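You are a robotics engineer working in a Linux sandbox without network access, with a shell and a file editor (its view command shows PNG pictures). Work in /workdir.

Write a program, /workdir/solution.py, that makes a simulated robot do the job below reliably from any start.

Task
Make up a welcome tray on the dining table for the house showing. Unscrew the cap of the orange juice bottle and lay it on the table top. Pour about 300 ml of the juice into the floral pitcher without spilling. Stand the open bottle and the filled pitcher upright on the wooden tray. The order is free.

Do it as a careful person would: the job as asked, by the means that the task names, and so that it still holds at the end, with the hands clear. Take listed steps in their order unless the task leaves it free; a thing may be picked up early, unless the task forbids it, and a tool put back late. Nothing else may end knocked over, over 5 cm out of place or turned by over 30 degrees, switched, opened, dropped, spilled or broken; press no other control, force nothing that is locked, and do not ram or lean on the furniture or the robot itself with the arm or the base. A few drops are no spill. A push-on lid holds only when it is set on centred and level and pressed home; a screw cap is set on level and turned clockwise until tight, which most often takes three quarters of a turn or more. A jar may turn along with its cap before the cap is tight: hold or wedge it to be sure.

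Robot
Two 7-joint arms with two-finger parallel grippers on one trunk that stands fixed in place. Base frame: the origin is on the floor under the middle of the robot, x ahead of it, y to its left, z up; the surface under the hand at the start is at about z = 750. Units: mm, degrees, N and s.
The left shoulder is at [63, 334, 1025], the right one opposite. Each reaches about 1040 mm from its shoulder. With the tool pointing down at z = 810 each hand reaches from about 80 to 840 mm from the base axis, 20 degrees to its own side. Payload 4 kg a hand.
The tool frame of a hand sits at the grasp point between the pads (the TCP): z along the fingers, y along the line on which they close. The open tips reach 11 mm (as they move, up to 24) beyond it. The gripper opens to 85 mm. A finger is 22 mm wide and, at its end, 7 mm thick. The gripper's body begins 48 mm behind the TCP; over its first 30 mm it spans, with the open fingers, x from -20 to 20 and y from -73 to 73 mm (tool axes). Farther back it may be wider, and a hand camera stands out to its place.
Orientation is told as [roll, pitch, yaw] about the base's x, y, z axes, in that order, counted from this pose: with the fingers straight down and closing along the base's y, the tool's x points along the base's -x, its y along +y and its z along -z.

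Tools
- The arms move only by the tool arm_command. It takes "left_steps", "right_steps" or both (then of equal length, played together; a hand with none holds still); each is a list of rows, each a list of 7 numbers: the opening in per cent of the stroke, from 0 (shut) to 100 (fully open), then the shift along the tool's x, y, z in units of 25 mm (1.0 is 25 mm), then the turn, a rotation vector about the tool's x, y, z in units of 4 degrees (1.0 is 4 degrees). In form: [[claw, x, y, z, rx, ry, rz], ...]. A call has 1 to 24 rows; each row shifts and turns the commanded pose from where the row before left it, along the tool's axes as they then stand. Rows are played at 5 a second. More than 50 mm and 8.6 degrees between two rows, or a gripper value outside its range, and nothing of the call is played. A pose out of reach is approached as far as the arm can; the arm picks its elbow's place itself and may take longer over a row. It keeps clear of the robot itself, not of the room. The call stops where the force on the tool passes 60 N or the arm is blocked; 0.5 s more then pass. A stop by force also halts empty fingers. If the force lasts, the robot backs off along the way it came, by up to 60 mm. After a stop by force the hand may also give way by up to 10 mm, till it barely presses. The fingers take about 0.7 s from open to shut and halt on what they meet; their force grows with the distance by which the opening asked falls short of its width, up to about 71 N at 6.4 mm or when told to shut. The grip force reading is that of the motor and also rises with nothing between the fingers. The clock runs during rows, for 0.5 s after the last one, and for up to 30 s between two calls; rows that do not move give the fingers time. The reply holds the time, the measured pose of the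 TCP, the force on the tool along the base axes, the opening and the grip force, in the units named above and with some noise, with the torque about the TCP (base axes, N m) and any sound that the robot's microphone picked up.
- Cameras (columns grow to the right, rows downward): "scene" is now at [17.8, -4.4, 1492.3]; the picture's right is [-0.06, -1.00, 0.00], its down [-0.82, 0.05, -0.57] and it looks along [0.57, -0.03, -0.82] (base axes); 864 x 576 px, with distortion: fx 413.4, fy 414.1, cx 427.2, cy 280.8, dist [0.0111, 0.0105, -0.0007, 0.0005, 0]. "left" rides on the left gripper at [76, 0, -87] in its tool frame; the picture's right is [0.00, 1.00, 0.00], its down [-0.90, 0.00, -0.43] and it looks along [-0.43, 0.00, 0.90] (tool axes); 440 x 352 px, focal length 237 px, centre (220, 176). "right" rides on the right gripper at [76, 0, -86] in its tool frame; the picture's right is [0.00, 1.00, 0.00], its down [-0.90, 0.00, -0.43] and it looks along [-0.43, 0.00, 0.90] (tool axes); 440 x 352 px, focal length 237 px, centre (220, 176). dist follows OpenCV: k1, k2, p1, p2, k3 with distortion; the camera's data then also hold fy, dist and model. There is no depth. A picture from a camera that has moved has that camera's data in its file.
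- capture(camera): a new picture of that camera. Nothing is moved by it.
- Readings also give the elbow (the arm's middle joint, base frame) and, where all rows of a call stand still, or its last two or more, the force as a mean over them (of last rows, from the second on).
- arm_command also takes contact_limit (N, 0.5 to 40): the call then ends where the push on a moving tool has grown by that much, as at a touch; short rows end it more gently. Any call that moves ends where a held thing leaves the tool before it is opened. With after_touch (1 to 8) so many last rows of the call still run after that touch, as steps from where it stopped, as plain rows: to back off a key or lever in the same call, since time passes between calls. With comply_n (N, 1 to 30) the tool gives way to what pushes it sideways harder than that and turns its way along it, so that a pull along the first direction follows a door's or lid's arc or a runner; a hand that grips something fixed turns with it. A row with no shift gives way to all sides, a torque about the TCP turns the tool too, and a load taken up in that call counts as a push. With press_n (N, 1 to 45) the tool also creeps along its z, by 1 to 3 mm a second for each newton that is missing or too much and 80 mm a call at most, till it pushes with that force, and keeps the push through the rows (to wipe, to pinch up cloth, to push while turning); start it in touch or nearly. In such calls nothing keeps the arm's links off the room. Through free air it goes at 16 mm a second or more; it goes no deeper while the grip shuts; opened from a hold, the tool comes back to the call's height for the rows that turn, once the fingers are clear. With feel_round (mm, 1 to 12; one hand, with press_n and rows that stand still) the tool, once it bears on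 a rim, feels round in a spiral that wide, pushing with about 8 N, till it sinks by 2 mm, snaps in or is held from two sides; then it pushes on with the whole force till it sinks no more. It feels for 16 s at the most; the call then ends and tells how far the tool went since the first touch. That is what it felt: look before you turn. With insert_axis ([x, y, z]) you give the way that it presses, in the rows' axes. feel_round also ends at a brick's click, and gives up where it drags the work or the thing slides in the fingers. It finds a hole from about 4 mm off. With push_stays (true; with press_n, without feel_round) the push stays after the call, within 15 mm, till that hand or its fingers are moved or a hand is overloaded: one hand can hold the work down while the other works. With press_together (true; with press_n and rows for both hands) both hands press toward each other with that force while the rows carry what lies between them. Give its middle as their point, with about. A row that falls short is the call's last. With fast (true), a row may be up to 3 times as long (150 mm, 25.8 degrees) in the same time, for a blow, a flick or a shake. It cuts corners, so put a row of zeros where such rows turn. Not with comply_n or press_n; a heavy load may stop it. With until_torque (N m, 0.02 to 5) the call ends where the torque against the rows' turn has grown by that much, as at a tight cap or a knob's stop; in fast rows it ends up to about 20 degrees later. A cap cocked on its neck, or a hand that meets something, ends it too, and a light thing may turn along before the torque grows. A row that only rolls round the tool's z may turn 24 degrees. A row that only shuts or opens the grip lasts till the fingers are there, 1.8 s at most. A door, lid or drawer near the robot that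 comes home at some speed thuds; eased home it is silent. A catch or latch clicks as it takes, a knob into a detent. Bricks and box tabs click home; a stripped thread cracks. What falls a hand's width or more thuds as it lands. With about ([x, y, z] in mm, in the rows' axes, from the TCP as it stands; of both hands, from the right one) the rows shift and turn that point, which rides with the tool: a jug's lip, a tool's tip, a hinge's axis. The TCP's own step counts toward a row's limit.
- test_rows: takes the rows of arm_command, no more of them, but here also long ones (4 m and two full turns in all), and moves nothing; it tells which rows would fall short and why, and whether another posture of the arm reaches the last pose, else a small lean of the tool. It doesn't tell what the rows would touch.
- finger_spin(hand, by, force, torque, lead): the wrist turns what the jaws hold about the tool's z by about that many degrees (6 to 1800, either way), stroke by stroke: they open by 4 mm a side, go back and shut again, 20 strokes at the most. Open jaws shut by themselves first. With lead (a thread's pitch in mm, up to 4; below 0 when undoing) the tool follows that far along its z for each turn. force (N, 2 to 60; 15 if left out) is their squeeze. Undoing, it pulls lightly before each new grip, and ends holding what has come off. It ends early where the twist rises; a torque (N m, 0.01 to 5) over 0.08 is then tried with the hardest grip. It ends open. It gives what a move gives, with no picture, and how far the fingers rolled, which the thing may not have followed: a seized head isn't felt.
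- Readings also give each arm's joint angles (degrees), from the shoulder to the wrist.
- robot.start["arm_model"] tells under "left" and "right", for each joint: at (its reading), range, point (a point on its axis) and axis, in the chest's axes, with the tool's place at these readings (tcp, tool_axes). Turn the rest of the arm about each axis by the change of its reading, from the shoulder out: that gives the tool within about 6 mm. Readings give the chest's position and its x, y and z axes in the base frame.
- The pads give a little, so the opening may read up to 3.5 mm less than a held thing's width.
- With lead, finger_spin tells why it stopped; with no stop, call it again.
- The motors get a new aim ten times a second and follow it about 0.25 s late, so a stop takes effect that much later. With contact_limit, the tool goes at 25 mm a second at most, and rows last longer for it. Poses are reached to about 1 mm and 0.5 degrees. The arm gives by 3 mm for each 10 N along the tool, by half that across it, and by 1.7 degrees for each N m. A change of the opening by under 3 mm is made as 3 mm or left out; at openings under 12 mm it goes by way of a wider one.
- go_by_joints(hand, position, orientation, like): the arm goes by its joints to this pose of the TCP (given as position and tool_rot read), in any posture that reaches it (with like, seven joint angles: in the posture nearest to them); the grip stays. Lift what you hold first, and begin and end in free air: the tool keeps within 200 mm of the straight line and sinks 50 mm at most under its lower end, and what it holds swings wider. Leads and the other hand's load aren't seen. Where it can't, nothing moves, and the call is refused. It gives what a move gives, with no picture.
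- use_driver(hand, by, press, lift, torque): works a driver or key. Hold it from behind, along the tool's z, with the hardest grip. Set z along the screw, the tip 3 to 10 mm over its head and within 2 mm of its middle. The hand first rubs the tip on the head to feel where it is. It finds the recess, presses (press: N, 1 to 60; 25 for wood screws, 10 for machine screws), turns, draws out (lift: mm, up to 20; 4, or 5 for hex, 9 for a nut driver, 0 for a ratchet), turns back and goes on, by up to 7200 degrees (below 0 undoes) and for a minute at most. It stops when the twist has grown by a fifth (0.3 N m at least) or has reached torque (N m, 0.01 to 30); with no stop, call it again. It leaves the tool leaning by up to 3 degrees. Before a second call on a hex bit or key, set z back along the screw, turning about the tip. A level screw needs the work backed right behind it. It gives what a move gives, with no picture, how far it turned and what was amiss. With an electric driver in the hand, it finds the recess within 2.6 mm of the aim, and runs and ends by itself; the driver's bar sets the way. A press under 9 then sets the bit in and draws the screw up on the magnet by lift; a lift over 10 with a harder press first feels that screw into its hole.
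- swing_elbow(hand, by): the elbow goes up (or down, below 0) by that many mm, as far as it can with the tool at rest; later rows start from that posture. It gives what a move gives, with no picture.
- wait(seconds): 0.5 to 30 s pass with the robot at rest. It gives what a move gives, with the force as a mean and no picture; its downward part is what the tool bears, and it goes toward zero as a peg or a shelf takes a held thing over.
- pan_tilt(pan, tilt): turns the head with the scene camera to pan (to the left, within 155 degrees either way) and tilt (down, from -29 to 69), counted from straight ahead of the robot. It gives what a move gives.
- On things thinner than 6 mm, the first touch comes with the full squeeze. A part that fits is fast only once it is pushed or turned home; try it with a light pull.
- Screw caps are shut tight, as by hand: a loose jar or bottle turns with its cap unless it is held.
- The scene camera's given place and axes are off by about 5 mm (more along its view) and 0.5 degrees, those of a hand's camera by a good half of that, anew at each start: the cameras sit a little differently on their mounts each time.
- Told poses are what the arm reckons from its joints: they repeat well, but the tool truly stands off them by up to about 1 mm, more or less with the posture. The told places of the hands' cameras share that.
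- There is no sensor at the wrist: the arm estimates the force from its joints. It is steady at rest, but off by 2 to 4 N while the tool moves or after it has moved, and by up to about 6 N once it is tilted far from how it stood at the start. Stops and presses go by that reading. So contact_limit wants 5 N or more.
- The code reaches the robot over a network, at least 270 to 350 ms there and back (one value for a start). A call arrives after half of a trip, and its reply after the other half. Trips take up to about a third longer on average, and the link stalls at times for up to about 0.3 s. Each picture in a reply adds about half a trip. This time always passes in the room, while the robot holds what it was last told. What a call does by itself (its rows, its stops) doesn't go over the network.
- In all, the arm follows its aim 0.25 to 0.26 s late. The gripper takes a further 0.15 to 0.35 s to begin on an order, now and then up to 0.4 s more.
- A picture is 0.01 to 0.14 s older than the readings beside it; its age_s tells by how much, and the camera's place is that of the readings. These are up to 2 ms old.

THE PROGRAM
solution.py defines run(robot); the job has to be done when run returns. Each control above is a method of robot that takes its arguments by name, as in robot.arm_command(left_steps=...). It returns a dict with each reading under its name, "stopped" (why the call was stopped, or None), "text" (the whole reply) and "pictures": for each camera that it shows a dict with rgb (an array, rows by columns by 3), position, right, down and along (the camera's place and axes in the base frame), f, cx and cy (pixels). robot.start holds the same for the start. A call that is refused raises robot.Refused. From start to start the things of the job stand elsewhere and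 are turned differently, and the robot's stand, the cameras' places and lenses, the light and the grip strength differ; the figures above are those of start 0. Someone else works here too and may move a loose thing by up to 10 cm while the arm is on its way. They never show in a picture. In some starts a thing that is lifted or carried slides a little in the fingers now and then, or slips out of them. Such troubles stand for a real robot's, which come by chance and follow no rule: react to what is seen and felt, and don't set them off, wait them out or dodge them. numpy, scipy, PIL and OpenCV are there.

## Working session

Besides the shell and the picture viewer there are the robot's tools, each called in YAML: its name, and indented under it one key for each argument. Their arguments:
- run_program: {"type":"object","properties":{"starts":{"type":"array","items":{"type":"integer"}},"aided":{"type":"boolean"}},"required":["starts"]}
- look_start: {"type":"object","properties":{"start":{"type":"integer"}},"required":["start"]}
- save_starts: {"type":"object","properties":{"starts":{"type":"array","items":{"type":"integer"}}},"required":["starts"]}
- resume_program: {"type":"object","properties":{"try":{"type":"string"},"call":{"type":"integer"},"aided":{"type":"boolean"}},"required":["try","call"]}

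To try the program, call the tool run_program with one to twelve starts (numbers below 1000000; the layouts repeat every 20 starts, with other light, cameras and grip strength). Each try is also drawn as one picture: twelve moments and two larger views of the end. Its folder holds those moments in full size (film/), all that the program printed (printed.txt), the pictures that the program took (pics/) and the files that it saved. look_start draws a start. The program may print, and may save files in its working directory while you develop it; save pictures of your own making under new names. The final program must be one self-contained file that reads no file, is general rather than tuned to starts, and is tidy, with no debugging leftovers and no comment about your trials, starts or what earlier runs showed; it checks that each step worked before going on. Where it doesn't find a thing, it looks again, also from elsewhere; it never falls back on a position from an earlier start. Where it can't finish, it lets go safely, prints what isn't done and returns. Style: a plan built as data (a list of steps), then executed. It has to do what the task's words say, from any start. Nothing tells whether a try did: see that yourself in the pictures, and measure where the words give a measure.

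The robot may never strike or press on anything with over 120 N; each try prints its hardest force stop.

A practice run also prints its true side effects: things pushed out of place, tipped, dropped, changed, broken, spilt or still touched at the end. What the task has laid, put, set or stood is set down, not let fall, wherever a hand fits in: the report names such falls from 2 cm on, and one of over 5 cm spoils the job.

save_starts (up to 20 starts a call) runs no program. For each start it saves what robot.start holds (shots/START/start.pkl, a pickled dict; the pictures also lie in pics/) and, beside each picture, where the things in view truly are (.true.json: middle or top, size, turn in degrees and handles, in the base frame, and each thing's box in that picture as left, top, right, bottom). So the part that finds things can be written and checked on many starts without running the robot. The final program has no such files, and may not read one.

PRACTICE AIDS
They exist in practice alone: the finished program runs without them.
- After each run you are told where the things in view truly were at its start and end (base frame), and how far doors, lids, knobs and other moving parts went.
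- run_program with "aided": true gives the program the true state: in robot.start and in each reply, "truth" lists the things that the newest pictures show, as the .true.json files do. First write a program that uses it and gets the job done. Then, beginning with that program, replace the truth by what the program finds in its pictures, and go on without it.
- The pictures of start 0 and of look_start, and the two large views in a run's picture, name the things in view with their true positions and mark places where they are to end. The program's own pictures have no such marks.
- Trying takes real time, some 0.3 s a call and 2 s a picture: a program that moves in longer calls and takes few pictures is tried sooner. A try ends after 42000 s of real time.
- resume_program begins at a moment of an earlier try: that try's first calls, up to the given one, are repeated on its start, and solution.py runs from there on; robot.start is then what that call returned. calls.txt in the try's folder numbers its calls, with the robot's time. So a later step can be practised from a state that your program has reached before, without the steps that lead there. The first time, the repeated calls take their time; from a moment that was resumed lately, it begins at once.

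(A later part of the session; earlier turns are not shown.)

```bash
cd /workdir; cat dev/p3_plan.py
```

```text
# ---------------------------------------------------------------- the controls

class Rig:
    """The robot's controls in terms of poses."""

    def __init__(self, robot):
        self.robot, self.reading = robot, robot.start
        self.arms = {hand: Arm(hand, robot.start) for hand in ("left", "right")}
        self.opening = dict.fromkeys(self.arms, STROKE)
        self.mounts = {"scene": np.zeros(3), **{hand: self.mount_error(hand) for hand in self.arms}}

    def mount_error(self, hand):
        """How far a hand's camera sits from its told place, judged by where it shows the open pads."""
        view, pose = View(self.reading["pictures"][hand]), self.pose(hand)
        score, seen, _ = view.fit(PADS, pose, 8, 0, 10)
        return view.axes @ (pose - seen)[:3, 3] * (score > 0.45)

    def call(self, control, **arguments):
        """Runs a control; tells why it stopped early, if it did."""
        try:
            self.reading = getattr(self.robot, control)(**arguments)
        except self.robot.Refused as refusal:
            raise Refusal(f"{control} was refused: {refusal}") from refusal
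        return self.reading["stopped"]

    def pose(self, hand):
        pose = shift(*self.reading[hand + "_position"])
        angles = self.reading[hand + "_tool_rot"]
        pose[:3, :3] = Rotation.from_euler("xyz", angles, degrees=True).as_matrix() * [-1, 1, -1]
        return pose

    def posture(self, hand):
        return np.array(self.reading[hand + "_joint angles"], float)

    def balls(self, hand):
        return self.arms[hand].balls(self.posture(hand))

    def width(self, hand):
        return self.reading[hand + "_grip_width"]

    def grips(self, hand, widest):
        """Whether the jaws press on something, and it is no wider than that."""
        return 2 < self.width(hand) < widest and self.reading[hand + "_grip_force"] > 5

    def view(self, camera):
        picture = self.robot.capture(camera=camera)["pictures"][camera]
        return View(picture, np.concatenate([self.balls(hand) for hand in self.arms]), self.mounts[camera])

    def play(self, hand, poses, **limits):
        """Sends up to 24 poses as one call's rows."""
        steps = np.linalg.inv(np.concatenate([[self.pose(hand)], poses[:-1]])) @ poses
        claw = np.full(len(poses), 100 * self.opening[hand] / STROKE)
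        rows = np.column_stack([claw, steps[:, :3, 3] / 25, rotation_vector(steps[:, :3, :3]) / 4])
        return self.call("arm_command", **{hand + "_steps": rows.round(4).tolist()}, **limits)

    def follow(self, hand, poses, **limits):
        """Plays the poses and makes sure that the hand got there."""
        for part in np.array_split(poses, (len(poses) + 23) // 24):
            stopped = self.play(hand, part, **limits)
            error = np.linalg.inv(part[-1]) @ self.pose(hand)
            if stopped or length(error[:3, 3]) > 10 or length(rotation_vector(error[:3, :3])) > 4:
                raise Trouble(f"the {hand} hand did not get through: {stopped or 'it fell short'}")

    def move(self, hand, *waypoints, pace=1.0, **limits):
        """Straight moves through the waypoints, each begun and ended softly."""
        for waypoint in waypoints:
            for stage in sweep(chain(self.pose(hand), waypoint), 23 * 30 * pace, 23 * 5 * pace)[0]:
                self.follow(hand, sweep(chain(self.pose(hand), stage), 30 * pace, 5 * pace, eased=True)[0], **limits)

    def feel(self, hand, rise, force):
        """Raises or lowers the hand slowly; tells whether it was stopped, as by meeting that force."""
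        return bool(self.play(hand, raised(self.pose(hand), np.linspace(0, rise, 25)[1:]), contact_limit=force))

    def grip(self, hand, opening):
        self.opening[hand] = opening
        self.play(hand, self.pose(hand)[None])

    def travel(self, hand, postures):
        """Takes the arm through the postures by its joints, in pieces short enough to keep to that way."""
        for goal in postures:
            first = self.posture(hand)
            pieces = int(np.ceil(np.max((np.abs(goal - first) - 2) / [40, 40, 50, 50, 80, 70, 400])))
            for posture in np.linspace(first, goal, pieces + 1)[1:]:
                pose = self.arms[hand].forward(posture)[0]
                angles = Rotation.from_matrix(pose[:3, :3] * [-1, 1, -1]).as_euler("xyz", degrees=True)
                stopped = self.call("go_by_joints", hand=hand, position=pose[:3, 3].tolist(),
                                    orientation=angles.tolist(), like=posture.tolist())
                if stopped or np.abs(self.posture(hand) - posture).max() > 25:
                    raise Trouble(f"the {hand} arm did not get through: {stopped or 'it took another posture'}")


# ---------------------------------------------------------------- planning

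CARRY_Z = TABLE_Z + TRAY_END + 30
LANDING = 45.0
# Grips are tool poses in the thing's frame.
SIDE_GRIP = shift(-4, 0, 100) @ aim(0, 12)
CAP_GRIP = shift(z=CAP_HEIGHT + 9) @ aim(0, 90)
# How wide the jaws open and how far they shut, the most they read on a good hold, how far the thing can slide and
# still be held, and how far back the hand stops to look. The bottle's thin wall takes only a light squeeze.
Hold = namedtuple("Hold", "opening squeeze widest depth standoffs")
BY_RIM = Hold(47, 0, 14, 26, (120, 50))
BY_BODY = Hold(STROKE, 64, 76, 50, (150, 68))
BY_TOP = Hold(68, 28, 46, 30, (120, 55))
# Tilt of the bottle; how far its lip then is short of the pitcher's axis and above the rim.
POUR_PATH = np.array([(0, 150, 145), (30, 95, 118), (55, 40, 80), (68, 20, 50), (80, 20, 37), (98, 18, 30)], float)
# The ml that stay in the bottle at a tilt.
KEPT_ML, KEPT_AT_TILT = (150, 202, 254, 295, 326, 377, 408, 441, 515, 600), (95.3, 93.2, 91.2, 89.5, 88.4, 86.8, 85.7, 84.6, 82.4, 79.6)
CAMERA_ON_HAND = (76.0, 0.0, -87.0)

# A stretch of a route: waypoints, the things to keep clear of, the balls of a load in the tool frame, its cost.
Leg = namedtuple("Leg", "waypoints places load cost", defaults=[None, 0.0])
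# The chosen draw, the posture it begins in and the waypoints of each leg.
Route = namedtuple("Route", "hand draw posture legs cost")


def without(places, *names):
    return {name: place for name, place in places.items() if name not in names}


def load_balls(name, grips):
    return balls_at(np.linalg.inv(grips), np.array(BALLS[name], float))


def excused(margins, enough):
    """Margins along routes, with a shortfall at the very beginning forgiven over the first stretch."""
    fading = np.interp(np.arange(margins.shape[1]), [3, 8], [1, 0])
    return margins + (enough - margins[:, :1]).clip(0) * fading


def cheapest(routes, purpose):
    routes = [route for route in routes if route]
    if not routes:
        raise Trouble(f"there is no free way to {purpose}")
    return min(routes, key=lambda route: route.cost)


def corners(waypoints):
    """The waypoints without the first one and those at which the way just goes straight on."""
    return waypoints[np.r_[False, length(np.diff(waypoints[:, :3, 3], 2, axis=0)) > 20, True]]


def tilted_bottle(pitcher, heading, way, tilt):
    """The bottle's pose on the pouring path; it tips to the hand's right (way 1) or left (way -1)."""
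    short, above = (np.interp(tilt, POUR_PATH[:, 0], POUR_PATH[:, k]) for k in (1, 2))
    lip = shift(*pitcher[:3]) @ turn("z", heading - 90 * way) @ shift(-short, 0, RIM_Z + above)
    return lip @ turn("y", tilt) @ shift(-MOUTH_RADIUS, 0, -MOUTH_Z) @ turn("z", 90 * way)


class Planner:
    """Draws many routes for a move and picks the best one that the arm can follow freely."""

    DRAWS, BATCH = 6000, 120

    def __init__(self, rig):
        self.rig, self.random = rig, np.random.default_rng(1)
        self.on_table = [rig.pose(hand)[:2, 3] for hand in rig.arms]

    def draw(self, low, high, share=1.0):
        """Even draws; all but the given share of them are zero."""
        return self.random.uniform(low, high, self.DRAWS) * (self.random.random(self.DRAWS) < share)

    def either(self, *values):
        return self.random.choice(values, self.DRAWS)

    def other_arm(self, hand):
        return self.rig.balls("left" if hand == "right" else "right")[4:]

    def gaps(self, hand, postures, places, obstacles, load=None):
        """Least free space around the arm and its load."""
        balls, obstacles = self.rig.arms[hand].balls(postures)[..., 4:, :], np.concatenate([TRUNK, obstacles])
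        gaps = [gap_to_things(balls, places), gap_to_room(balls), gap_to_balls(balls, obstacles) - 10]
        if load is not None:
            gaps += [gap_to_things(load, without(places, "tray", "cap")), gap_to_balls(load, obstacles)]
        return np.min(gaps, 0)

    def choose(self, hand, legs, from_here=False, obstacles=None):
        """The best route, begun in the present posture or in any; None if there is none."""
        arm, count = self.rig.arms[hand], self.DRAWS
        # A route that is planned ahead keeps some margin in hand for when it is planned again with the thing held.
        least_reserve, least_gap = (-4, 6) if from_here else (0, 8)
        obstacles = self.other_arm(hand) if obstacles is None else obstacles
        cost = np.zeros(count) + sum(leg.cost for leg in legs)
        legs = [Leg(np.broadcast_to(way, (count,) + way.shape[1:]), places,
                    None if load is None else np.broadcast_to(load, (count,) + load.shape[-2:]))
                for way, places, load, _ in legs]
        usable = np.isfinite(cost) & np.all([arm.in_reach(leg.waypoints[:, from_here:]).all(1) for leg in legs], 0)
        order = np.flatnonzero(usable)[np.argsort(cost[usable])][:15 * self.BATCH]
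        best = None
        for number, begin in enumerate(range(0, len(order), self.BATCH)):
            rows = order[begin:begin + self.BATCH]
            if best and (number > 3 or best.cost < cost[rows[0]] + 0.3):
                break
            if from_here:
                first = np.tile(self.rig.posture(hand), (len(rows), 1))
            else:
                first = arm.postures(legs[0].waypoints[rows, 0], self.draw(-25, 60)[rows], self.either(False, True)[rows])
            reserve, gap, postures = arm.reserve(first) + 99 * from_here, np.full(len(rows), 99.0), first
            for stage, leg in enumerate(legs):
                going = (reserve > least_reserve) & (gap > least_gap)
                rows, first, reserve, gap, postures = (a[going] for a in (rows, first, reserve, gap, postures))
                if len(rows):
                    path = sweep(leg.waypoints[rows], 45, 14)
                    passed = arm.follow(postures, path)
                    load = None if leg.load is None else balls_at(path, leg.load[rows, None])
                    jump = np.abs(np.diff(passed, axis=1, prepend=postures[:, None])).max(-1)
                    gaps = self.gaps(hand, passed, leg.places, obstacles, load)
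                    reserves = np.minimum(arm.reserve(passed), 36 - jump)
                    if from_here and stage == 0:
                        gaps, reserves = excused(gaps, 25), excused(reserves, 8)
                    gap, reserve = np.minimum(gap, gaps.min(1)), np.minimum(reserve, reserves.min(1))
                    postures = passed[:, -1]
            total = cost[rows] + 3 * (1 - reserve / 15).clip(0) ** 2 + 5 * (1 - gap / 50).clip(0) ** 2
            total += length((first - self.rig.posture(hand))[:, :6]) / 400
            for k in np.flatnonzero((reserve > least_reserve) & (gap > least_gap)):
                if best is None or total[k] < best.cost:
                    best = Route(hand, rows[k], first[k], [leg.waypoints[rows[k]] for leg in legs], total[k])
        return best

    def passage(self, hand, goal, places, detour):
        """Postures that lead the empty hand to the goal posture, joint by joint; directly unless a detour is wanted."""
        arm, first, shares = self.rig.arms[hand], self.rig.posture(hand), np.linspace(0, 1, 16)[:, None]
        for spread, count, wanted in ((0, 1, 50), (30, 150, 50), (60, 400, 50), (70, 600, 30))[detour:]:
            vias = (first + goal) / 2 + self.random.normal(0, np.linspace(spread / 4, spread, count)[:, None, None], (count, 1, 7))
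            path = np.concatenate([first + (vias - first) * shares, vias + (goal - vias) * shares], 1)
            tool = arm.forward(path)[0][..., :3, 3]
            gaps = np.minimum(self.gaps(hand, path, places, self.other_arm(hand)), length(tool - HEAD) - HEAD_BERTH)
            # Near either end less room is asked for, since there may be less.
            needed = np.minimum(*[gaps[0, end] - 3 + length(tool - tool[0, end]) * wanted / 200 for end in (0, -1)])
            free = (gaps >= needed.clip(None, wanted)).all(1) & (arm.reserve(vias[:, 0]) > -5)
            if free.any():
                way = length(np.diff(tool[free], axis=1)).sum(1) + 3 * length(np.diff(path[free], axis=1)).sum(1)
                return [vias[free][way.argmin(), 0], goal] if spread else [goal]
        raise Trouble(f"there is no free way for the {hand} arm")

    def tray_spots(self, name, places):
        """Places on the tray's floor: well inside, the pitcher at one end, the bottle away from it."""
        half = TRAY_HALF - TRAY_WALL - (95 if name == "pitcher" else 70)
        along, across = self.draw(-half[0], half[0]), self.draw(-half[1], half[1])
        points = apply(standing(places["tray"]), np.column_stack([along, across, np.full(self.DRAWS, TRAY_FLOOR)]))
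        spots = np.column_stack([points, self.draw(-180, 180)])
        cost = 2 * (1 - room_on_tray(places["tray"], spots) / 120).clip(0)
        if name == "bottle":
            spots[:, 3] = self.draw(-10, 130)
            return spots, cost + (200 - apart(spots, places["pitcher"])).clip(0) / 30
        handle = room_on_tray(places["tray"], apply(standing(spots), np.array([[118.0, 0, 0]]))[:, 0])
        reach, other_end = (apart(at, self.rig.arms["right"].shoulder) for at in (spots, 2 * places["tray"] - spots))
        cost += (90 - np.abs(along)).clip(0) / 30 + (reach - 900).clip(0) / 30 + (other_end - reach).clip(0) / 60
        return spots, np.where(handle > 15, cost, np.inf)

    def table_spots(self, name, places):
        """Places on the table between and a little beyond where things were found, well away from them."""
        low, high = np.min(self.on_table, 0), np.max(self.on_table, 0)
        points = np.column_stack([self.draw(low[0] + 40, high[0] + 120), self.draw(low[1], high[1])])
        foot = np.column_stack([points, np.full((self.DRAWS, 2), [TABLE_Z, BALLS[name][0][3]])])
        gap = gap_to_things(foot[:, None], without(places, name))
        cost = np.where(gap > 35, 2 * (1 - gap / 120).clip(0) + (400 - points[:, 0]).clip(0) / 40, np.inf)
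        return np.column_stack([foot[:, :3], self.draw(-180, 180)]), cost

    def serving_spots(self, places):
        """Places for the bottle, on the tray or the table, where the left hand reaches its cap."""
        (spots, cost), (others, other_cost) = self.tray_spots("bottle", places), self.table_spots("bottle", places)
        spots[::2, :3], cost[::2] = others[::2, :3], other_cost[::2]
        return spots, cost + (apart(spots, self.rig.arms["left"].shoulder) - 530).clip(0) / 10

    def carry(self, name, start, grips, goals, places):
        """The leg that takes a thing up, across by a point on or off the line, and to just over the goals."""
        top, over = np.array(np.broadcast_to(start, goals.shape)), goals.copy()
        top[:, 2], over[:, 2] = np.maximum(top[:, 2], CARRY_Z), np.maximum(over[:, 2], CARRY_Z)
        over[:, 3] = top[:, 3] + wrap(over[:, 3] - top[:, 3])
        via = (top + over) / 2
        via[:, 2] = top[:, 2]
        over[:, 2] += self.draw(0, 1) * (top[:, 2] - over[:, 2])
        via += self.draw(0, 1, 0.5)[:, None] * self.random.normal(0, 1, via.shape) * [170, 170, 0, 35]
        poses = chain(*map(standing, (start, top, via, over)), raised(standing(goals), LANDING))
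        effort = (apart(top, via) + apart(via, over)) / 600 + np.abs(over[:, 3] - top[:, 3]) / 150
        return Leg(poses @ np.reshape(grips, (-1, 1, 4, 4)), without(places, name), load_balls(name, grips), effort)

    def delivery(self, name, start, grips, spots, places):
        """The legs that carry a thing to one of the spots and draw the hand back."""
        goals, cost = spots
        end = standing(goals) @ grips
        back = Leg(chain(end, end @ shift(z=-120)), without(places, name), cost=cost)
        return [self.carry(name, start, grips, goals, places), back]

    def pouring(self, start, grip, places):
        """The legs that bring the held bottle beside the pitcher and tip it, with their headings and ways."""
        heading, way = self.draw(-20, 130), self.either(-1, 1)
        poses = chain(*[tilted_bottle(places["pitcher"], heading, way, tilt) for tilt in POUR_PATH[:, 0]])
        carry = self.carry("bottle", start, grip, place_of(poses[:, 0]), places)
        over_spout = (1 - np.abs(wrap(heading + 90 * way - places["pitcher"][3], 180)) / 50).clip(0)
        legs = [carry._replace(waypoints=carry.waypoints[:, :4]), Leg(poses @ grip, carry.places, cost=2 * over_spout)]
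        return legs, np.column_stack([heading, way])

    def to_serving_place(self, start, grip, places):
        """The legs that carry the bottle to a spot where it can be opened, and on from there to pour."""
        spots, cost = self.serving_spots(places)
        carry = self.carry("bottle", start, grip, spots, places)
        onward, _ = self.pouring(spots + [0, 0, LANDING, 0], grip, places)
        return [carry._replace(cost=carry.cost + cost)] + onward

    def side_approach(self, start, places):
        grasp = standing(start) @ SIDE_GRIP
        before = grasp @ shift(z=-BY_BODY.standoffs[0])
        return Leg(chain(raised(before, 160), before, grasp), without(places, "bottle"))

    def fetch_from_side(self, places, onward):
        """The route that brings the right hand to a face of the bottle and on through the onward legs, or None."""
        start = places["bottle"] + self.either(0, 90, 180, 270)[:, None] * [0, 0, 0, 1]
        return self.choose("right", [self.side_approach(start, places)] + onward(start))

    def handy_spots(self, places):
        """A spot where the right hand can take the bottle and go on to pour, in the bottle's four turns."""
        spots, cost = self.serving_spots(places)
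        cost += apart(spots, places["bottle"]) / 300
        legs = [self.side_approach(spots, places)._replace(cost=cost)] + self.pouring(spots, SIDE_GRIP, places)[0]
        spot = spots[cheapest([self.choose("right", legs)], "pour").draw]
        return spot + self.either(0, 90, 180, 270)[:, None] * [0, 0, 0, 1], 0.0

    def fetch_from_above(self, name, spots, places, busy):
        """The route of a hand that is not busy, which takes a thing by its rim or its top to one of the spots."""
        routes = []
        for hand in without(self.rig.arms, *busy):
            lean = self.draw(0, 35, 0.6)
            if name == "pitcher":
                on_rim = turn("z", self.either(-1, 1) * self.draw(45, 110)) @ shift(RIM_RADIUS - 3, 0, RIM_Z - 3)
                grips = on_rim @ aim(180, 90 - RIM_FLARE, self.either(-90, 90)) @ turn("y", lean)
            elif name == "bottle":
                grips = shift(z=CAP_TOP - 12) @ aim(self.draw(-180, 180), 90 - lean)
            else:
                grips = turn("z", self.draw(-180, 180)) @ CAP_GRIP
            grasp = standing(places[name]) @ grips
            approach = Leg(chain(grasp @ shift(z=-120), grasp), without(places, name), cost=lean / 20)
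            routes.append(self.choose(hand, [approach] + self.delivery(name, places[name], grips, spots, places)))
        return cheapest(routes, f"fetch the {name}")

    def unscrewing(self, places):
        """The route that brings the left hand down on the cap with room to turn it; None if it is out of reach."""
        grasp = standing(places["bottle"]) @ shift(z=CAP_TOP - CAP_HEIGHT) @ turn("z", self.draw(-180, 180)) @ CAP_GRIP
        way = chain(grasp @ shift(z=-BY_TOP.standoffs[0]), grasp, grasp @ turn("z", -80), grasp @ turn("z", -160))
        links = self.other_arm("left")[:-len(HAND_BALLS)]
        return self.choose("left", [Leg(way, without(places, "bottle"))], obstacles=links)

    def watching(self, side, pour, grip, places):
        """The route to a pose from which the left camera looks into the pitcher from that side, clear of the pour."""
        right, path = self.rig.arms["right"], sweep(pour[None], 45, 14)
        swept = right.balls(right.follow(self.rig.posture("right")[None], path)), balls_at(path, load_balls("bottle", grip))
        obstacles = np.concatenate([balls.reshape(-1, 4) for balls in swept])
        height, lean = self.draw(165, 240), self.draw(2, 30)
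        eye = shift(*places["pitcher"][:3]) @ turn("z", side + self.draw(-60, 60)) @ shift(18, 0, RIM_Z + height)
        sight = aim(180, np.degrees(np.arctan2(height + 150, 18)), self.draw(-180, 180))
        pose = eye @ sight @ turn("y", lean) @ np.linalg.inv(shift(*CAMERA_ON_HAND))
        leg = Leg(chain(pose, pose), places, cost=height / 100 + np.abs(lean - 14) / 20)
        return cheapest([self.choose("left", [leg], obstacles=obstacles)], "look into the pitcher")
```

```bash
cd /workdir; cat dev/p1_base.py dev/p2_see.py
```

```text
"""Make up a welcome tray: pitcher onto the tray, cap off, 300 ml poured, bottle onto the tray.

Units are mm, degrees, N and ml, in the robot's base frame. A pose is a 4 x 4 matrix. A place is
[x, y, z, yaw] of the middle of a thing's foot; the pitcher's yaw points along its handle.
"""
from collections import Counter, namedtuple
from contextlib import suppress
from dataclasses import dataclass

import cv2
import numpy as np
from scipy.spatial.transform import Rotation

# ---------------------------------------------------------------- the things and the robot

TABLE_Z = 750.0
SERVING, FULL_BOTTLE = 300.0, 730.0

TRAY_HALF = np.array([230.0, 155.0])
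TRAY_WALL, TRAY_FLOOR, TRAY_SIDE, TRAY_END = 11.0, 9.0, 42.0, 62.0

RIM_Z, RIM_RADIUS, RIM_FLARE = 186.0, 63.0, 17.0

MOUTH_Z, MOUTH_RADIUS, THREAD_RADIUS, LABEL_TOP, BOTTLE_HALF = 233.0, 16.0, 18.5, 134.5, 37.0
CAP_TOP, CAP_HEIGHT, CAP_RADIUS = 236.0, 15.0, 20.5

# Each thing as upright rounded boxes: middle along its x, half length, half width, rounding, top.
SOLIDS = {
    "tray": [(0, 230, 155, 0, TRAY_SIDE), (224, 6, 155, 0, TRAY_END), (-224, 6, 155, 0, TRAY_END)],
    "pitcher": [(0, 0, 0, 64, RIM_Z), (0, 0, 0, 74, 130), (75, 35, 0, 8, 172), (-52, 0, 0, 31, RIM_Z)],
    "bottle": [(0, 17, 17, 20, 165), (0, 0, 0, 30, 195), (0, 0, 0, 22, CAP_TOP)],
    "cap": [(0, 0, 0, 21, CAP_HEIGHT)],
}
# Each thing as balls (x, y, z, radius), for when it is carried.
BALLS = {
    "pitcher": [(0, 0, 72, 75), (0, 0, 160, 68), (-58, 0, 175, 28), (92, 0, 145, 26), (92, 0, 85, 26)],
    "bottle": [(0, 0, z, 41) for z in (25, 65, 105, 135)] + [(0, 0, 175, 30), (0, 0, 198, 21), (0, 0, 218, 19)],
    "cap": [(0, 0, 8, 21)],
}
# The hand as balls in the tool frame: body, camera, wrist module, knuckles and fingers.
HAND_BALLS = np.array(
    [(0, 0, -75, 34), (0, 0, -115, 42), (0, 0, -160, 44), (-40, 0, -98, 24), (82, 0, -98, 25)]
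    + [(72, y, -148, 27) for y in (-24, 24)]
    + [(0, s * y, z, r) for s in (-1, 1) for y, z, r in ((56, -72, 24), (56, -40, 22), (47, -3, 15))], float)

STROKE = 85.2
UPPER_ARM, FOREARM, WRIST_TO_TCP = 420.8, 314.4, 309.5
JOINT_RESERVE = np.array([[12, 8, 12, 22, 12, 8, 12], [12, 8, 12, 6, 12, 8, 12]], float).T
# An arm with a full bottle as masses (kg) at elbow, wrist and TCP, and what its shoulder holds without sagging (N m).
LOADED_MASSES, SHOULDER_TORQUE = np.array([1.79, 2.09, 1.73]), 32.2
# The arms stay within this box, clear of the table top, the walls and the chairs.
ROOM = np.array([[-260, -950, TABLE_Z], [1080, 685, 2200]], float)
# The head on its mast and the two arms' columns, as balls. A travelling hand gives the head a wide berth.
HEAD, HEAD_BERTH = np.array([0.0, 0.0, 1500.0]), 330.0
TRUNK = np.array([(-45, 0, z, 55) for z in range(800, 1500, 100)] + [(*HEAD, 100)]
                 + [(60, y, z, 55) for y in (-330, 330) for z in (790, 870, 950)], float)


class Trouble(Exception):
    """A step did not go as planned."""


class Refusal(Trouble):
    """The robot refused a call, and nothing moved."""


# ---------------------------------------------------------------- poses

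def turn(axis, degrees):
    """Turn about the x, y or z axis; an array of angles gives an array of poses."""
    angle = np.radians(degrees)
    i, j = {"x": (1, 2), "y": (2, 0), "z": (0, 1)}[axis]
    pose = np.tile(np.eye(4), np.shape(angle) + (1, 1))
    pose[..., i, i] = pose[..., j, j] = np.cos(angle)
    pose[..., j, i], pose[..., i, j] = np.sin(angle), -np.sin(angle)
    return pose


def shift(x=0.0, y=0.0, z=0.0):
    offset = np.stack(np.broadcast_arrays(x, y, z), -1)
    pose = np.tile(np.eye(4), offset.shape[:-1] + (1, 1))
    pose[..., :3, 3] = offset
    return pose


def raised(pose, by):
    return shift(z=by) @ pose


def standing(place):
    x, y, z, yaw = np.moveaxis(np.asarray(place, float), -1, 0)
    return shift(x, y, z) @ turn("z", yaw)


def place_of(pose):
    yaw = np.degrees(np.arctan2(pose[..., 1, 0], pose[..., 0, 0]))
    return np.concatenate([pose[..., :3, 3], yaw[..., None]], -1)


def aim(heading, dip, roll=0.0):
    """Tool pointing along the heading, dipped below level; with no roll its camera is on top."""
    return turn("z", heading) @ turn("y", 90 + np.asarray(dip)) @ turn("z", 180 + np.asarray(roll))


def apply(pose, points):
    return points @ np.swapaxes(pose[..., :3, :3], -1, -2) + pose[..., None, :3, 3]


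def chain(*poses):
    """Waypoints (routes, points, 4, 4) from poses, each single or one a route."""
    return np.stack(np.broadcast_arrays(*[np.reshape(p, (-1, 4, 4)) for p in poses]), 1)


def rotation_vector(rotation):
    flat = Rotation.from_matrix(rotation.reshape(-1, 3, 3)).as_rotvec(degrees=True)
    return flat.reshape(rotation.shape[:-2] + (3,))


def sweep(waypoints, step, angle, eased=False):
    """The poses along straight moves through the waypoints, without the first one."""
    poses = []
    for k in range(waypoints.shape[1] - 1):
        first, last = waypoints[:, k], waypoints[:, k + 1]
        way = last[:, :3, 3] - first[:, :3, 3]
        spin = rotation_vector(np.swapaxes(first[:, :3, :3], 1, 2) @ last[:, :3, :3])
        count = int(max(length(way).max() / step, length(spin).max() / angle)) + 1
        for share in np.arange(1, count + 1) / count:
            share = share * share * (3 - 2 * share) if eased else share
            pose = first.copy()
            pose[:, :3, :3] = first[:, :3, :3] @ Rotation.from_rotvec(spin * share, degrees=True).as_matrix()
            pose[:, :3, 3] += way * share
            poses.append(pose)
    return np.stack(poses, 1)


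def length(vectors):
    return np.sqrt(np.einsum("...i,...i", vectors, vectors))


def unit(vectors):
    return vectors / np.maximum(length(vectors), 1e-9)[..., None]


def wrap(degrees, period=360.0):
    return (degrees + period / 2) % period - period / 2


def apart(first, second):
    """Level distance between places."""
    return length(np.asarray(first)[..., :2] - np.asarray(second)[..., :2])


def balls_at(pose, balls):
    centres = apply(pose, balls[..., :3])
    return np.concatenate([centres, np.broadcast_to(balls[..., 3:], centres.shape[:-1] + (1,))], -1)


# ---------------------------------------------------------------- kinematics

class Arm:
    """One arm's geometry. All methods work on many postures at once."""

    def __init__(self, name, start):
        model = start["arm_model"][name]
        self.name, self.side = name, 1 if name == "left" else -1
        chest = np.array(start["chest position"], float)
        self.at = np.array(model["at"], float)
        self.points, self.axes = np.array(model["point"]) + chest, unit(np.array(model["axis"], float))
        self.limits = np.array(model["range"]) + JOINT_RESERVE * [1, -1]
        self.tool = shift(*(np.array(model["tcp"]) + chest))
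        self.tool[:3, :3] = Rotation.from_matrix(np.transpose(model["tool_axes"])).as_matrix()
        self.shoulder, self.masses = np.array([*self.points[0, :2], self.points[1, 2]]), LOADED_MASSES

    def forward(self, postures):
        """Tool pose, and a point on each joint's axis with that axis."""
        pose = np.tile(np.eye(4), postures.shape[:-1] + (1, 1))
        angles = np.radians(postures - self.at)[..., None, None]
        points, axes = [], []
        for k, (point, axis) in enumerate(zip(self.points, self.axes)):
            points.append(pose[..., :3, :3] @ point + pose[..., :3, 3])
            axes.append(pose[..., :3, :3] @ axis)
            twist = np.zeros((4, 4))
            twist[:3, :3], twist[:3, 3] = np.cross(np.eye(3), axis), np.cross(point, axis)
            angle = angles[..., k, :, :]
            pose = pose @ (np.eye(4) + np.sin(angle) * twist + (1 - np.cos(angle)) * (twist @ twist))
        return pose @ self.tool, np.stack(points, -2), np.stack(axes, -2)

    def to_wrist(self, poses):
        return poses[..., :3, 3] - WRIST_TO_TCP * poses[..., :3, 2] - self.shoulder

    def in_reach(self, poses):
        distance = length(self.to_wrist(poses))
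        return (distance > 255) & (distance < 724)

    def postures(self, poses, swivel, flipped):
        """Postures for the poses, with the elbow swung outward from straight up by the swivel."""
        wrist = self.to_wrist(poses)
        distance, along = length(wrist)[:, None], unit(wrist)
        up = unit([0, 0, 1] - along * along[:, 2:])
        swivel = np.radians(swivel)[:, None]
        across = up * np.cos(swivel) + self.side * np.cross(up, along) * np.sin(swivel)
        foot = (UPPER_ARM ** 2 - FOREARM ** 2 + distance ** 2) / (2 * distance)
        elbow = along * foot + across * np.sqrt(np.maximum(UPPER_ARM ** 2 - foot ** 2, 1.0))
        frame, angles = np.tile(np.eye(4), (len(poses), 1, 1)), []
        for link, reverse in ((elbow, elbow[:, 0] < -np.abs(elbow[:, 1])), (wrist - elbow, False),
                              (poses[:, :3, 2], flipped)):
            x, y, z = np.einsum("nij,ni->jn", frame[:, :3, :3], unit(link))
            sign = np.where(reverse, -1, 1)
            angles += [np.degrees(np.arctan2(sign * y, sign * x)), sign * np.degrees(np.arccos(z.clip(-1, 1)))]
            frame = frame @ turn("z", angles[-2]) @ turn("y", angles[-1])
        angles.append(wrap(place_of(np.swapaxes(frame, 1, 2) @ poses)[:, 3] + 180))
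        side = self.side
        return self.follow(np.stack(angles, 1) * [-side, 1, side, 1, side, 1, side], chain(poses))[:, 0]

    def follow(self, postures, path):
        """The postures along a path, by the least joint motion, as the robot itself moves."""
        passed = []
        for goal in np.swapaxes(path, 0, 1):
            for _ in range(2):
                pose, points, axes = self.forward(postures)
                jacobian = np.concatenate([np.cross(axes, pose[:, None, :3, 3] - points) / 1000, axes], 2)
                spin = np.cross(pose[:, :3, :3], goal[:, :3, :3], axis=1).sum(2) / 2
                error = np.concatenate([(goal - pose)[:, :3, 3] / 1000, spin], 1)[..., None]
                square = np.swapaxes(jacobian, 1, 2) @ jacobian + 1e-5 * np.eye(6)
                postures = postures + np.degrees(jacobian @ np.linalg.solve(square, error))[..., 0]
            passed.append(postures)
        return np.stack(passed, 1)

    def reserve(self, postures):
        """Degrees left to a joint's working limit or a locked wrist; five stand for one N m left to the shoulder."""
        pose, points, axes = self.forward(postures)
        levers = np.stack([points[..., 3, :], points[..., 5, :], pose[..., :3, 3]], -2) - self.shoulder
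        torque = 9.81e-3 * np.abs(np.cross(self.masses @ levers, axes[..., 1, :])[..., 2])
        angles = np.minimum(postures - self.limits[:, 0], self.limits[:, 1] - postures).min(-1)
        wrist = np.hypot(np.abs(postures[..., 4]) - 90, postures[..., 5]) - 22
        return np.min([angles, wrist, 5 * (SHOULDER_TORQUE - torque)], 0)

    def balls(self, postures):
        """The whole arm as balls, from the shoulder to the fingers."""
        pose, points, _ = self.forward(postures)
        joints = [points[..., 1, :], points[..., 3, :], points[..., 5, :], pose[..., :3, 3]]
        links = [(0, share, 54) for share in np.linspace(0, 1, 7)]
        links += [(1, share, 50) for share in np.linspace(0.2, 1, 5)] + [(2, 0.17, 48), (2, 0.34, 46)]
        centres = np.stack([joints[k] + (joints[k + 1] - joints[k]) * share for k, share, _ in links], -2)
        radii = np.broadcast_to([[radius] for _, _, radius in links], centres.shape[:-1] + (1,))
        return np.concatenate([np.concatenate([centres, radii], -1), balls_at(pose, HAND_BALLS)], -2)


# ---------------------------------------------------------------- clearances

def gap_to_things(balls, places):
    """Least free space between the balls (..., ball, 4) and the things at these places."""
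    gap = np.full(balls.shape[:-2], np.inf)
    for name, place in places.items():
        x, y, z = np.moveaxis(apply(np.linalg.inv(standing(place)), balls[..., :3]), -1, 0)
        for middle, half_x, half_y, rounding, top in SOLIDS[name]:
            beside = np.hypot(np.maximum(np.abs(x - middle) - half_x, 0), np.maximum(np.abs(y) - half_y, 0))
            distance = np.hypot(np.maximum(beside - rounding, 0), np.maximum(z - top, 0))
            gap = np.minimum(gap, (distance - balls[..., 3]).min(-1))
    return gap


def gap_to_room(balls):
    inside = np.minimum(balls[..., :3] - ROOM[0], ROOM[1] - balls[..., :3]).min(-1)
    return (inside - balls[..., 3]).min(-1)


def gap_to_balls(balls, others):
    own, other = balls[..., :3], others[:, :3]
    square = (length(own) ** 2)[..., None] + length(other) ** 2 - 2 * own @ other.T
    return ((np.sqrt(np.maximum(square, 0)) - others[:, 3]).min(-1) - balls[..., 3]).min(-1)


def room_on_tray(tray, points):
    """How far the points lie inside the tray's walls."""
    local = apply(np.linalg.inv(standing(tray)), np.asarray(points, float)[..., None, :3])[..., 0, :2]
    return (TRAY_HALF - TRAY_WALL - np.abs(local)).min(-1)


# ---------------------------------------------------------------- seeing

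def ring(z, half, squareness=2.0, x=0.0):
    """Points on a level circle; a higher squareness pushes its corners out."""
    angles = np.radians(np.arange(-180, 180, 7.5))
    outward = np.column_stack([np.cos(angles), np.sin(angles)])
    points = half * outward / np.linalg.norm(outward, squareness, axis=1, keepdims=True)
    return np.column_stack([points + [x, 0], np.full(len(points), z)])


def mirrored(*corners):
    return np.concatenate([np.array(corners, float) * [x, y, 1] for x in (-1, 1) for y in (-1, 1)])


def rod(first, second, radius):
    ball = unit(mirrored(*[(x, y, z) for x in (0, 1) for y in (0, 1) for z in (-1, 0, 1)]))
    return np.concatenate([ball * radius + [x, 0, z] for x, z in (first, second)])


# The bottle's wall: height, half width and squareness. The pitcher's wall and handle: radius and height.
BOTTLE_WALL = [(1, 31, 3.3), (10, 37, 3.3), (LABEL_TOP, 37, 3.3), (150, 36.5, 3.3), (165, 33, 2.8), (182, 26, 2.4), (200, 18, 2)]
PITCHER_WALL = [(50, 2), (69.5, 40), (74.5, 72), (70, 110), (60, 150)]
HANDLE = [(57, 163), (93, 163), (110, 126), (107, 66), (70, 60)]
BOTTLE_BODY = [np.concatenate([ring(*row) for row in rows]) for rows in (BOTTLE_WALL[2:], BOTTLE_WALL[:3])]
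# A thing's convex parts as points, each hiding those after it; the turn after which its outline repeats, the step
# by which a search goes through that turn, and the scores from which a match counts near its last place and anywhere.
Shape = namedtuple("Shape", "parts period step near anywhere", defaults=[0.40, 0.53])
SHAPES = {
    "tray": Shape([mirrored((*TRAY_HALF, 0), (*TRAY_HALF, TRAY_SIDE), (TRAY_HALF[0], 60, TRAY_END))], 180, 6, 0.47, 0.60),
    "pitcher": Shape([np.r_[ring(RIM_Z, RIM_RADIUS), ring(RIM_Z, 19, x=-64)],
                      np.concatenate([ring(z, radius) for radius, z in PITCHER_WALL])]
                     + [rod(first, second, 6) for first, second in zip(HANDLE, HANDLE[1:])], 360, 24),
    "bottle": Shape([np.r_[ring(232, CAP_RADIUS), ring(216, CAP_RADIUS)]] + BOTTLE_BODY, 90, 23),
    "open bottle": Shape([ring(217, CAP_RADIUS - 1)] + BOTTLE_BODY, 90, 23),
    "cap": Shape([np.r_[ring(CAP_HEIGHT - 1, CAP_RADIUS), ring(0, CAP_RADIUS)]], 1, 1, 0.68, 0.75),
}
# The light edges and the faces of the open pads, in the tool frame.
PADS = [np.array([(x, side * y, z) for x, y in corners for z in (-26.5, 11)])
        for corners in (((11, 44.7), (11, 50)), ((11, 42.6), (-11, 42.6))) for side in (-1, 1)]
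# The juice in the bottle: the levels at which it may stand, and the ml below them.
LEVELS = np.arange(85, 180, 0.5)
LEVEL_ML = np.interp(LEVELS, (0, 150, 165, 180), (0, 720, 785, 832))
# The juice in the pitcher: its radius as it appears at this height, and the ml that this stands for.
DISC_Z, DISC_RADII, DISC_ML = 38.0, (42, 49.7, 53, 61.4, 64.7, 68.5), (0, 105, 160, 300, 350, 540)

Match = namedtuple("Match", "score pose shown")


def middle(parts, pose):
    return apply(pose, np.concatenate(parts)).mean(0)


def best(matches):
    return max(matches, key=lambda match: match.score)


class View:
    """A picture with its camera, and the balls that may hide things from it."""

    def __init__(self, picture, blockers=np.zeros((0, 4)), mount=np.zeros(3)):
        self.axes = np.array([picture["right"], picture["down"], picture["along"]], float)
        self.position = picture["position"] + mount @ self.axes
        self.focal = np.array([picture["f"], picture.get("fy", picture["f"])])
        self.centre = np.array([picture["cx"], picture["cy"]]) - 0.5
        self.distortion = picture.get("dist", np.zeros(5))
        self.blockers = blockers[(blockers[:, :3] - self.position) @ self.axes[2] > blockers[:, 3] + 20]
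        self.logs = cv2.GaussianBlur(np.log(np.asarray(picture["rgb"], np.float32) + 15), (0, 0), 0.8)
        across, down = (cv2.Sobel(self.logs, -1, dx, 1 - dx, scale=1 / 8) for dx in (1, 0))
        xx, xy, yy = (product.sum(-1) for product in (across * across, across * down, down * down))
        # Colour edges as vectors at twice their normal's angle, nearly of length one where the edge is clear.
        self.edges = np.dstack([xx - yy, 2 * xy]) / (xx + yy + 0.08 ** 2)[..., None]

    def project(self, points):
        local = ((points - self.position) @ self.axes.T).astype(np.float32)
        x, y = np.moveaxis(local[..., :2] / np.maximum(local[..., 2:], 5), -1, 0)
        k1, k2, p1, p2, k3 = np.float32(self.distortion)
        square = np.minimum(x * x + y * y, 3)
        gain = 1 + square * (k1 + square * (k2 + square * k3)) + 2 * (p1 * y + p2 * x)
        return np.stack([x * gain + p2 * square, y * gain + p1 * square], -1) * np.float32(self.focal) + np.float32(self.centre)

    def sample(self, image, points):
        """The image's values at rows of points."""
        return cv2.remap(image, self.project(points), None, cv2.INTER_LINEAR)

    def shows(self, points):
        pixels, rays = self.project(points), points - self.position
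        offsets = self.blockers[:, :3] - self.position
        along = unit(rays) @ offsets.T
        blocked = (length(offsets) ** 2 - along ** 2 < self.blockers[:, 3] ** 2) & (along < length(rays)[:, None])
        return ((pixels > 3) & (pixels < np.array(self.logs.shape[1::-1]) - 4)).all(1) & ~blocked.any(1)

    def outline(self, parts, pose, count):
        """Points along a thing's outline, in its frame, and the edge vectors to be expected there."""
        loops = [part[cv2.convexHull(self.project(apply(pose, part)), returnPoints=False)[:, 0]] for part in parts]
        hulls = [self.project(apply(pose, loop)) for loop in loops]
        spacing = sum(cv2.arcLength(hull, True) for hull in hulls) / count
        points, edges = [], []
        for k, (loop, hull) in enumerate(zip(loops, hulls)):
            sides = np.roll(hull, -1, 0) - hull
            ends = np.r_[0, np.cumsum(length(sides))]
            side, share = np.divmod(np.interp(np.arange(0, ends[-1] + 1e-3, spacing), ends, np.arange(len(ends))), 1)
            side = side.astype(int) % len(loop)
            on = loop[side] + (np.roll(loop, -1, 0) - loop)[side] * share[:, None]
            bare = [all(cv2.pointPolygonTest(other, pixel, True) < -1 for other in hulls[:k])
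                    for pixel in self.project(apply(pose, on)).tolist()]
            x, y = unit(sides[side]).T
            points.append(on[bare])
            edges.append(np.column_stack([y * y - x * x, -2 * x * y])[bare])
        return np.concatenate(points), np.concatenate(edges)

    def softened(self, pose, blur):
        scale = self.focal[0] / length(pose[:3, 3] - self.position)
        return cv2.GaussianBlur(self.edges, (0, 0), max(scale * blur, 0.7))

    def best_of(self, poses, parts, field, count):
        """Of poses close to the first one, the one in which the parts' outline best meets the edges."""
        points, edges = self.outline(parts, poses[0], count)
        shown = self.shows(apply(poses[0], points))
        totals = self.sample(field, apply(poses, points)).reshape(len(poses), -1) @ (edges * shown[:, None]).ravel()
        return Match(totals.max() / np.sqrt(max(shown.sum(), 1) * len(shown)), poses[totals.argmax()], shown.mean())

    def fit(self, parts, pose, reach, swing, depth):
        """The best match near the pose: shifted in its own plane, turned in it, and moved along the line of sight."""
        random, sight = np.random.default_rng(0), unit(middle(parts, pose) - self.position)
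        for count in (300, 200, 150, 100, 100, 100):
            x, y, away = np.vstack([np.zeros(3), random.uniform(-1, 1, (count, 3))]).T
            poses = shift(*np.outer(sight, away * depth)) @ pose @ shift(x * reach, y * reach)
            field = self.softened(pose, reach / 8)
            match = best(self.best_of(poses @ turn("z", yaw), parts, field, 200) for yaw in {*np.linspace(-swing, swing, 5)})
            pose, reach, swing, depth = match.pose, reach * 0.55, swing * 0.6, depth * 0.7
        return match

    def find(self, shape, near=None):
        """The best match within 100 mm of a place, or anywhere on the table."""
        if near is None:
            seeds = [(x, y, TABLE_Z, yaw) for x in range(330, 1000, 200) for y in range(-450, 450, 200)
                     for yaw in range(0, shape.period, shape.step)]
        else:
            seeds = [near + [0, 0, 0, side * shape.step] for side in (0, -1, 1)]
        across = np.array(sorted(range(-100, 101, 10), key=abs))
        patch, field = shift(*np.meshgrid(across, across)).reshape(-1, 4, 4), self.softened(standing(seeds[len(seeds) // 2]), 5)
        rough = sorted((self.best_of(patch @ standing(seed), shape.parts, field, 80) for seed in seeds), key=lambda match: -match.score)
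        poses = [match.pose for match in rough[:8]] if near is None else [rough[0].pose, standing(near)]
        depth = length(poses[0][:3, 3] - self.position) / 60
        return best(self.fit(shape.parts, pose, 16, shape.step, depth) for pose in poses)

    def grounded(self, parts, pose, height):
        """The place at this height in which a thing looks as it does in the pose."""
        sight = middle(parts, pose) - self.position
        return place_of(shift(*sight * (height - pose[2, 3]) / sight[2]) @ pose)

    def label(self, bottle):
        """The level edges on the bottle's near face, in rows of 1 mm from the height of 55 mm up."""
        across = np.linspace(-26, 26, 27)
        face = np.column_stack([-BOTTLE_HALF * (1 - np.abs(across / BOTTLE_HALF) ** 3.3) ** (1 / 3.3), across, 0 * across])
        wall = self.sample(self.logs, apply(bottle @ shift(z=np.arange(55, 155)), face))
        return np.tanh((wall[3:] - wall[:-3]) / 0.3)

    def slide(self, bottle, label):
        """How far the bottle has slid down since its label was noted; the most that it can if the label is not found."""
        scores = cv2.matchTemplate(self.label(bottle), label[50:87], cv2.TM_CCORR_NORMED)[:, 0]
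        return 50.0 - scores.argmax() * (scores.max() > 0.3)

    def level_evidence(self, bottle):
        """For each of LEVELS, how much the bottle's far wall looks as if the juice stood there.

        The surface may glare, but it is evenly bright in red and ends in an orange line. The topmost edge is
        the juice's or the label's, whichever is higher.
        """
        heights, halves, squareness = np.transpose(BOTTLE_WALL)
        arcs = np.stack([ring(z, np.interp(z, heights, halves) - 0.7, np.interp(z, heights, squareness)) for z in LEVELS])
        arcs = arcs[:, arcs[0, :, 0] > 31] * [1, 0.95, 1]
        below, above = (self.sample(self.logs, apply(bottle, arcs + [0, 0, z])) for z in (-0.6, 1.2))
        orange, edge = np.tanh((below - above) @ [1, 0, -1] / 0.3).mean(1), np.tanh(length(below - above) / 0.7).mean(1)
        dull = np.interp(np.median(below[:20, :, 0], 0) - below[..., 0], (0.12, 0.35), (0, 1)).mean(1)
        return orange + np.interp(np.maximum(LEVELS, LABEL_TOP), LEVELS, edge) - np.cumsum(dull) / 20

    def juice_in_pitcher(self, pitcher):
        """The ml in the pitcher, from the size of the orange disc that is seen from above."""
        radii = np.arange(35, 80, 0.25)
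        spokes = np.stack([ring(DISC_Z, radius) for radius in radii], 1)
        orange = self.sample(self.logs, apply(standing(pitcher), spokes)) @ [1, 0, -1]
        drop = orange[:, :-12] - orange[:, 12:]
        radius = np.median(radii[6:-6][drop.argmax(1)].reshape(2, -1).mean(0))
        return np.interp(radius, DISC_RADII, DISC_ML) * (np.median(drop.max(1)) > 0.2)
```

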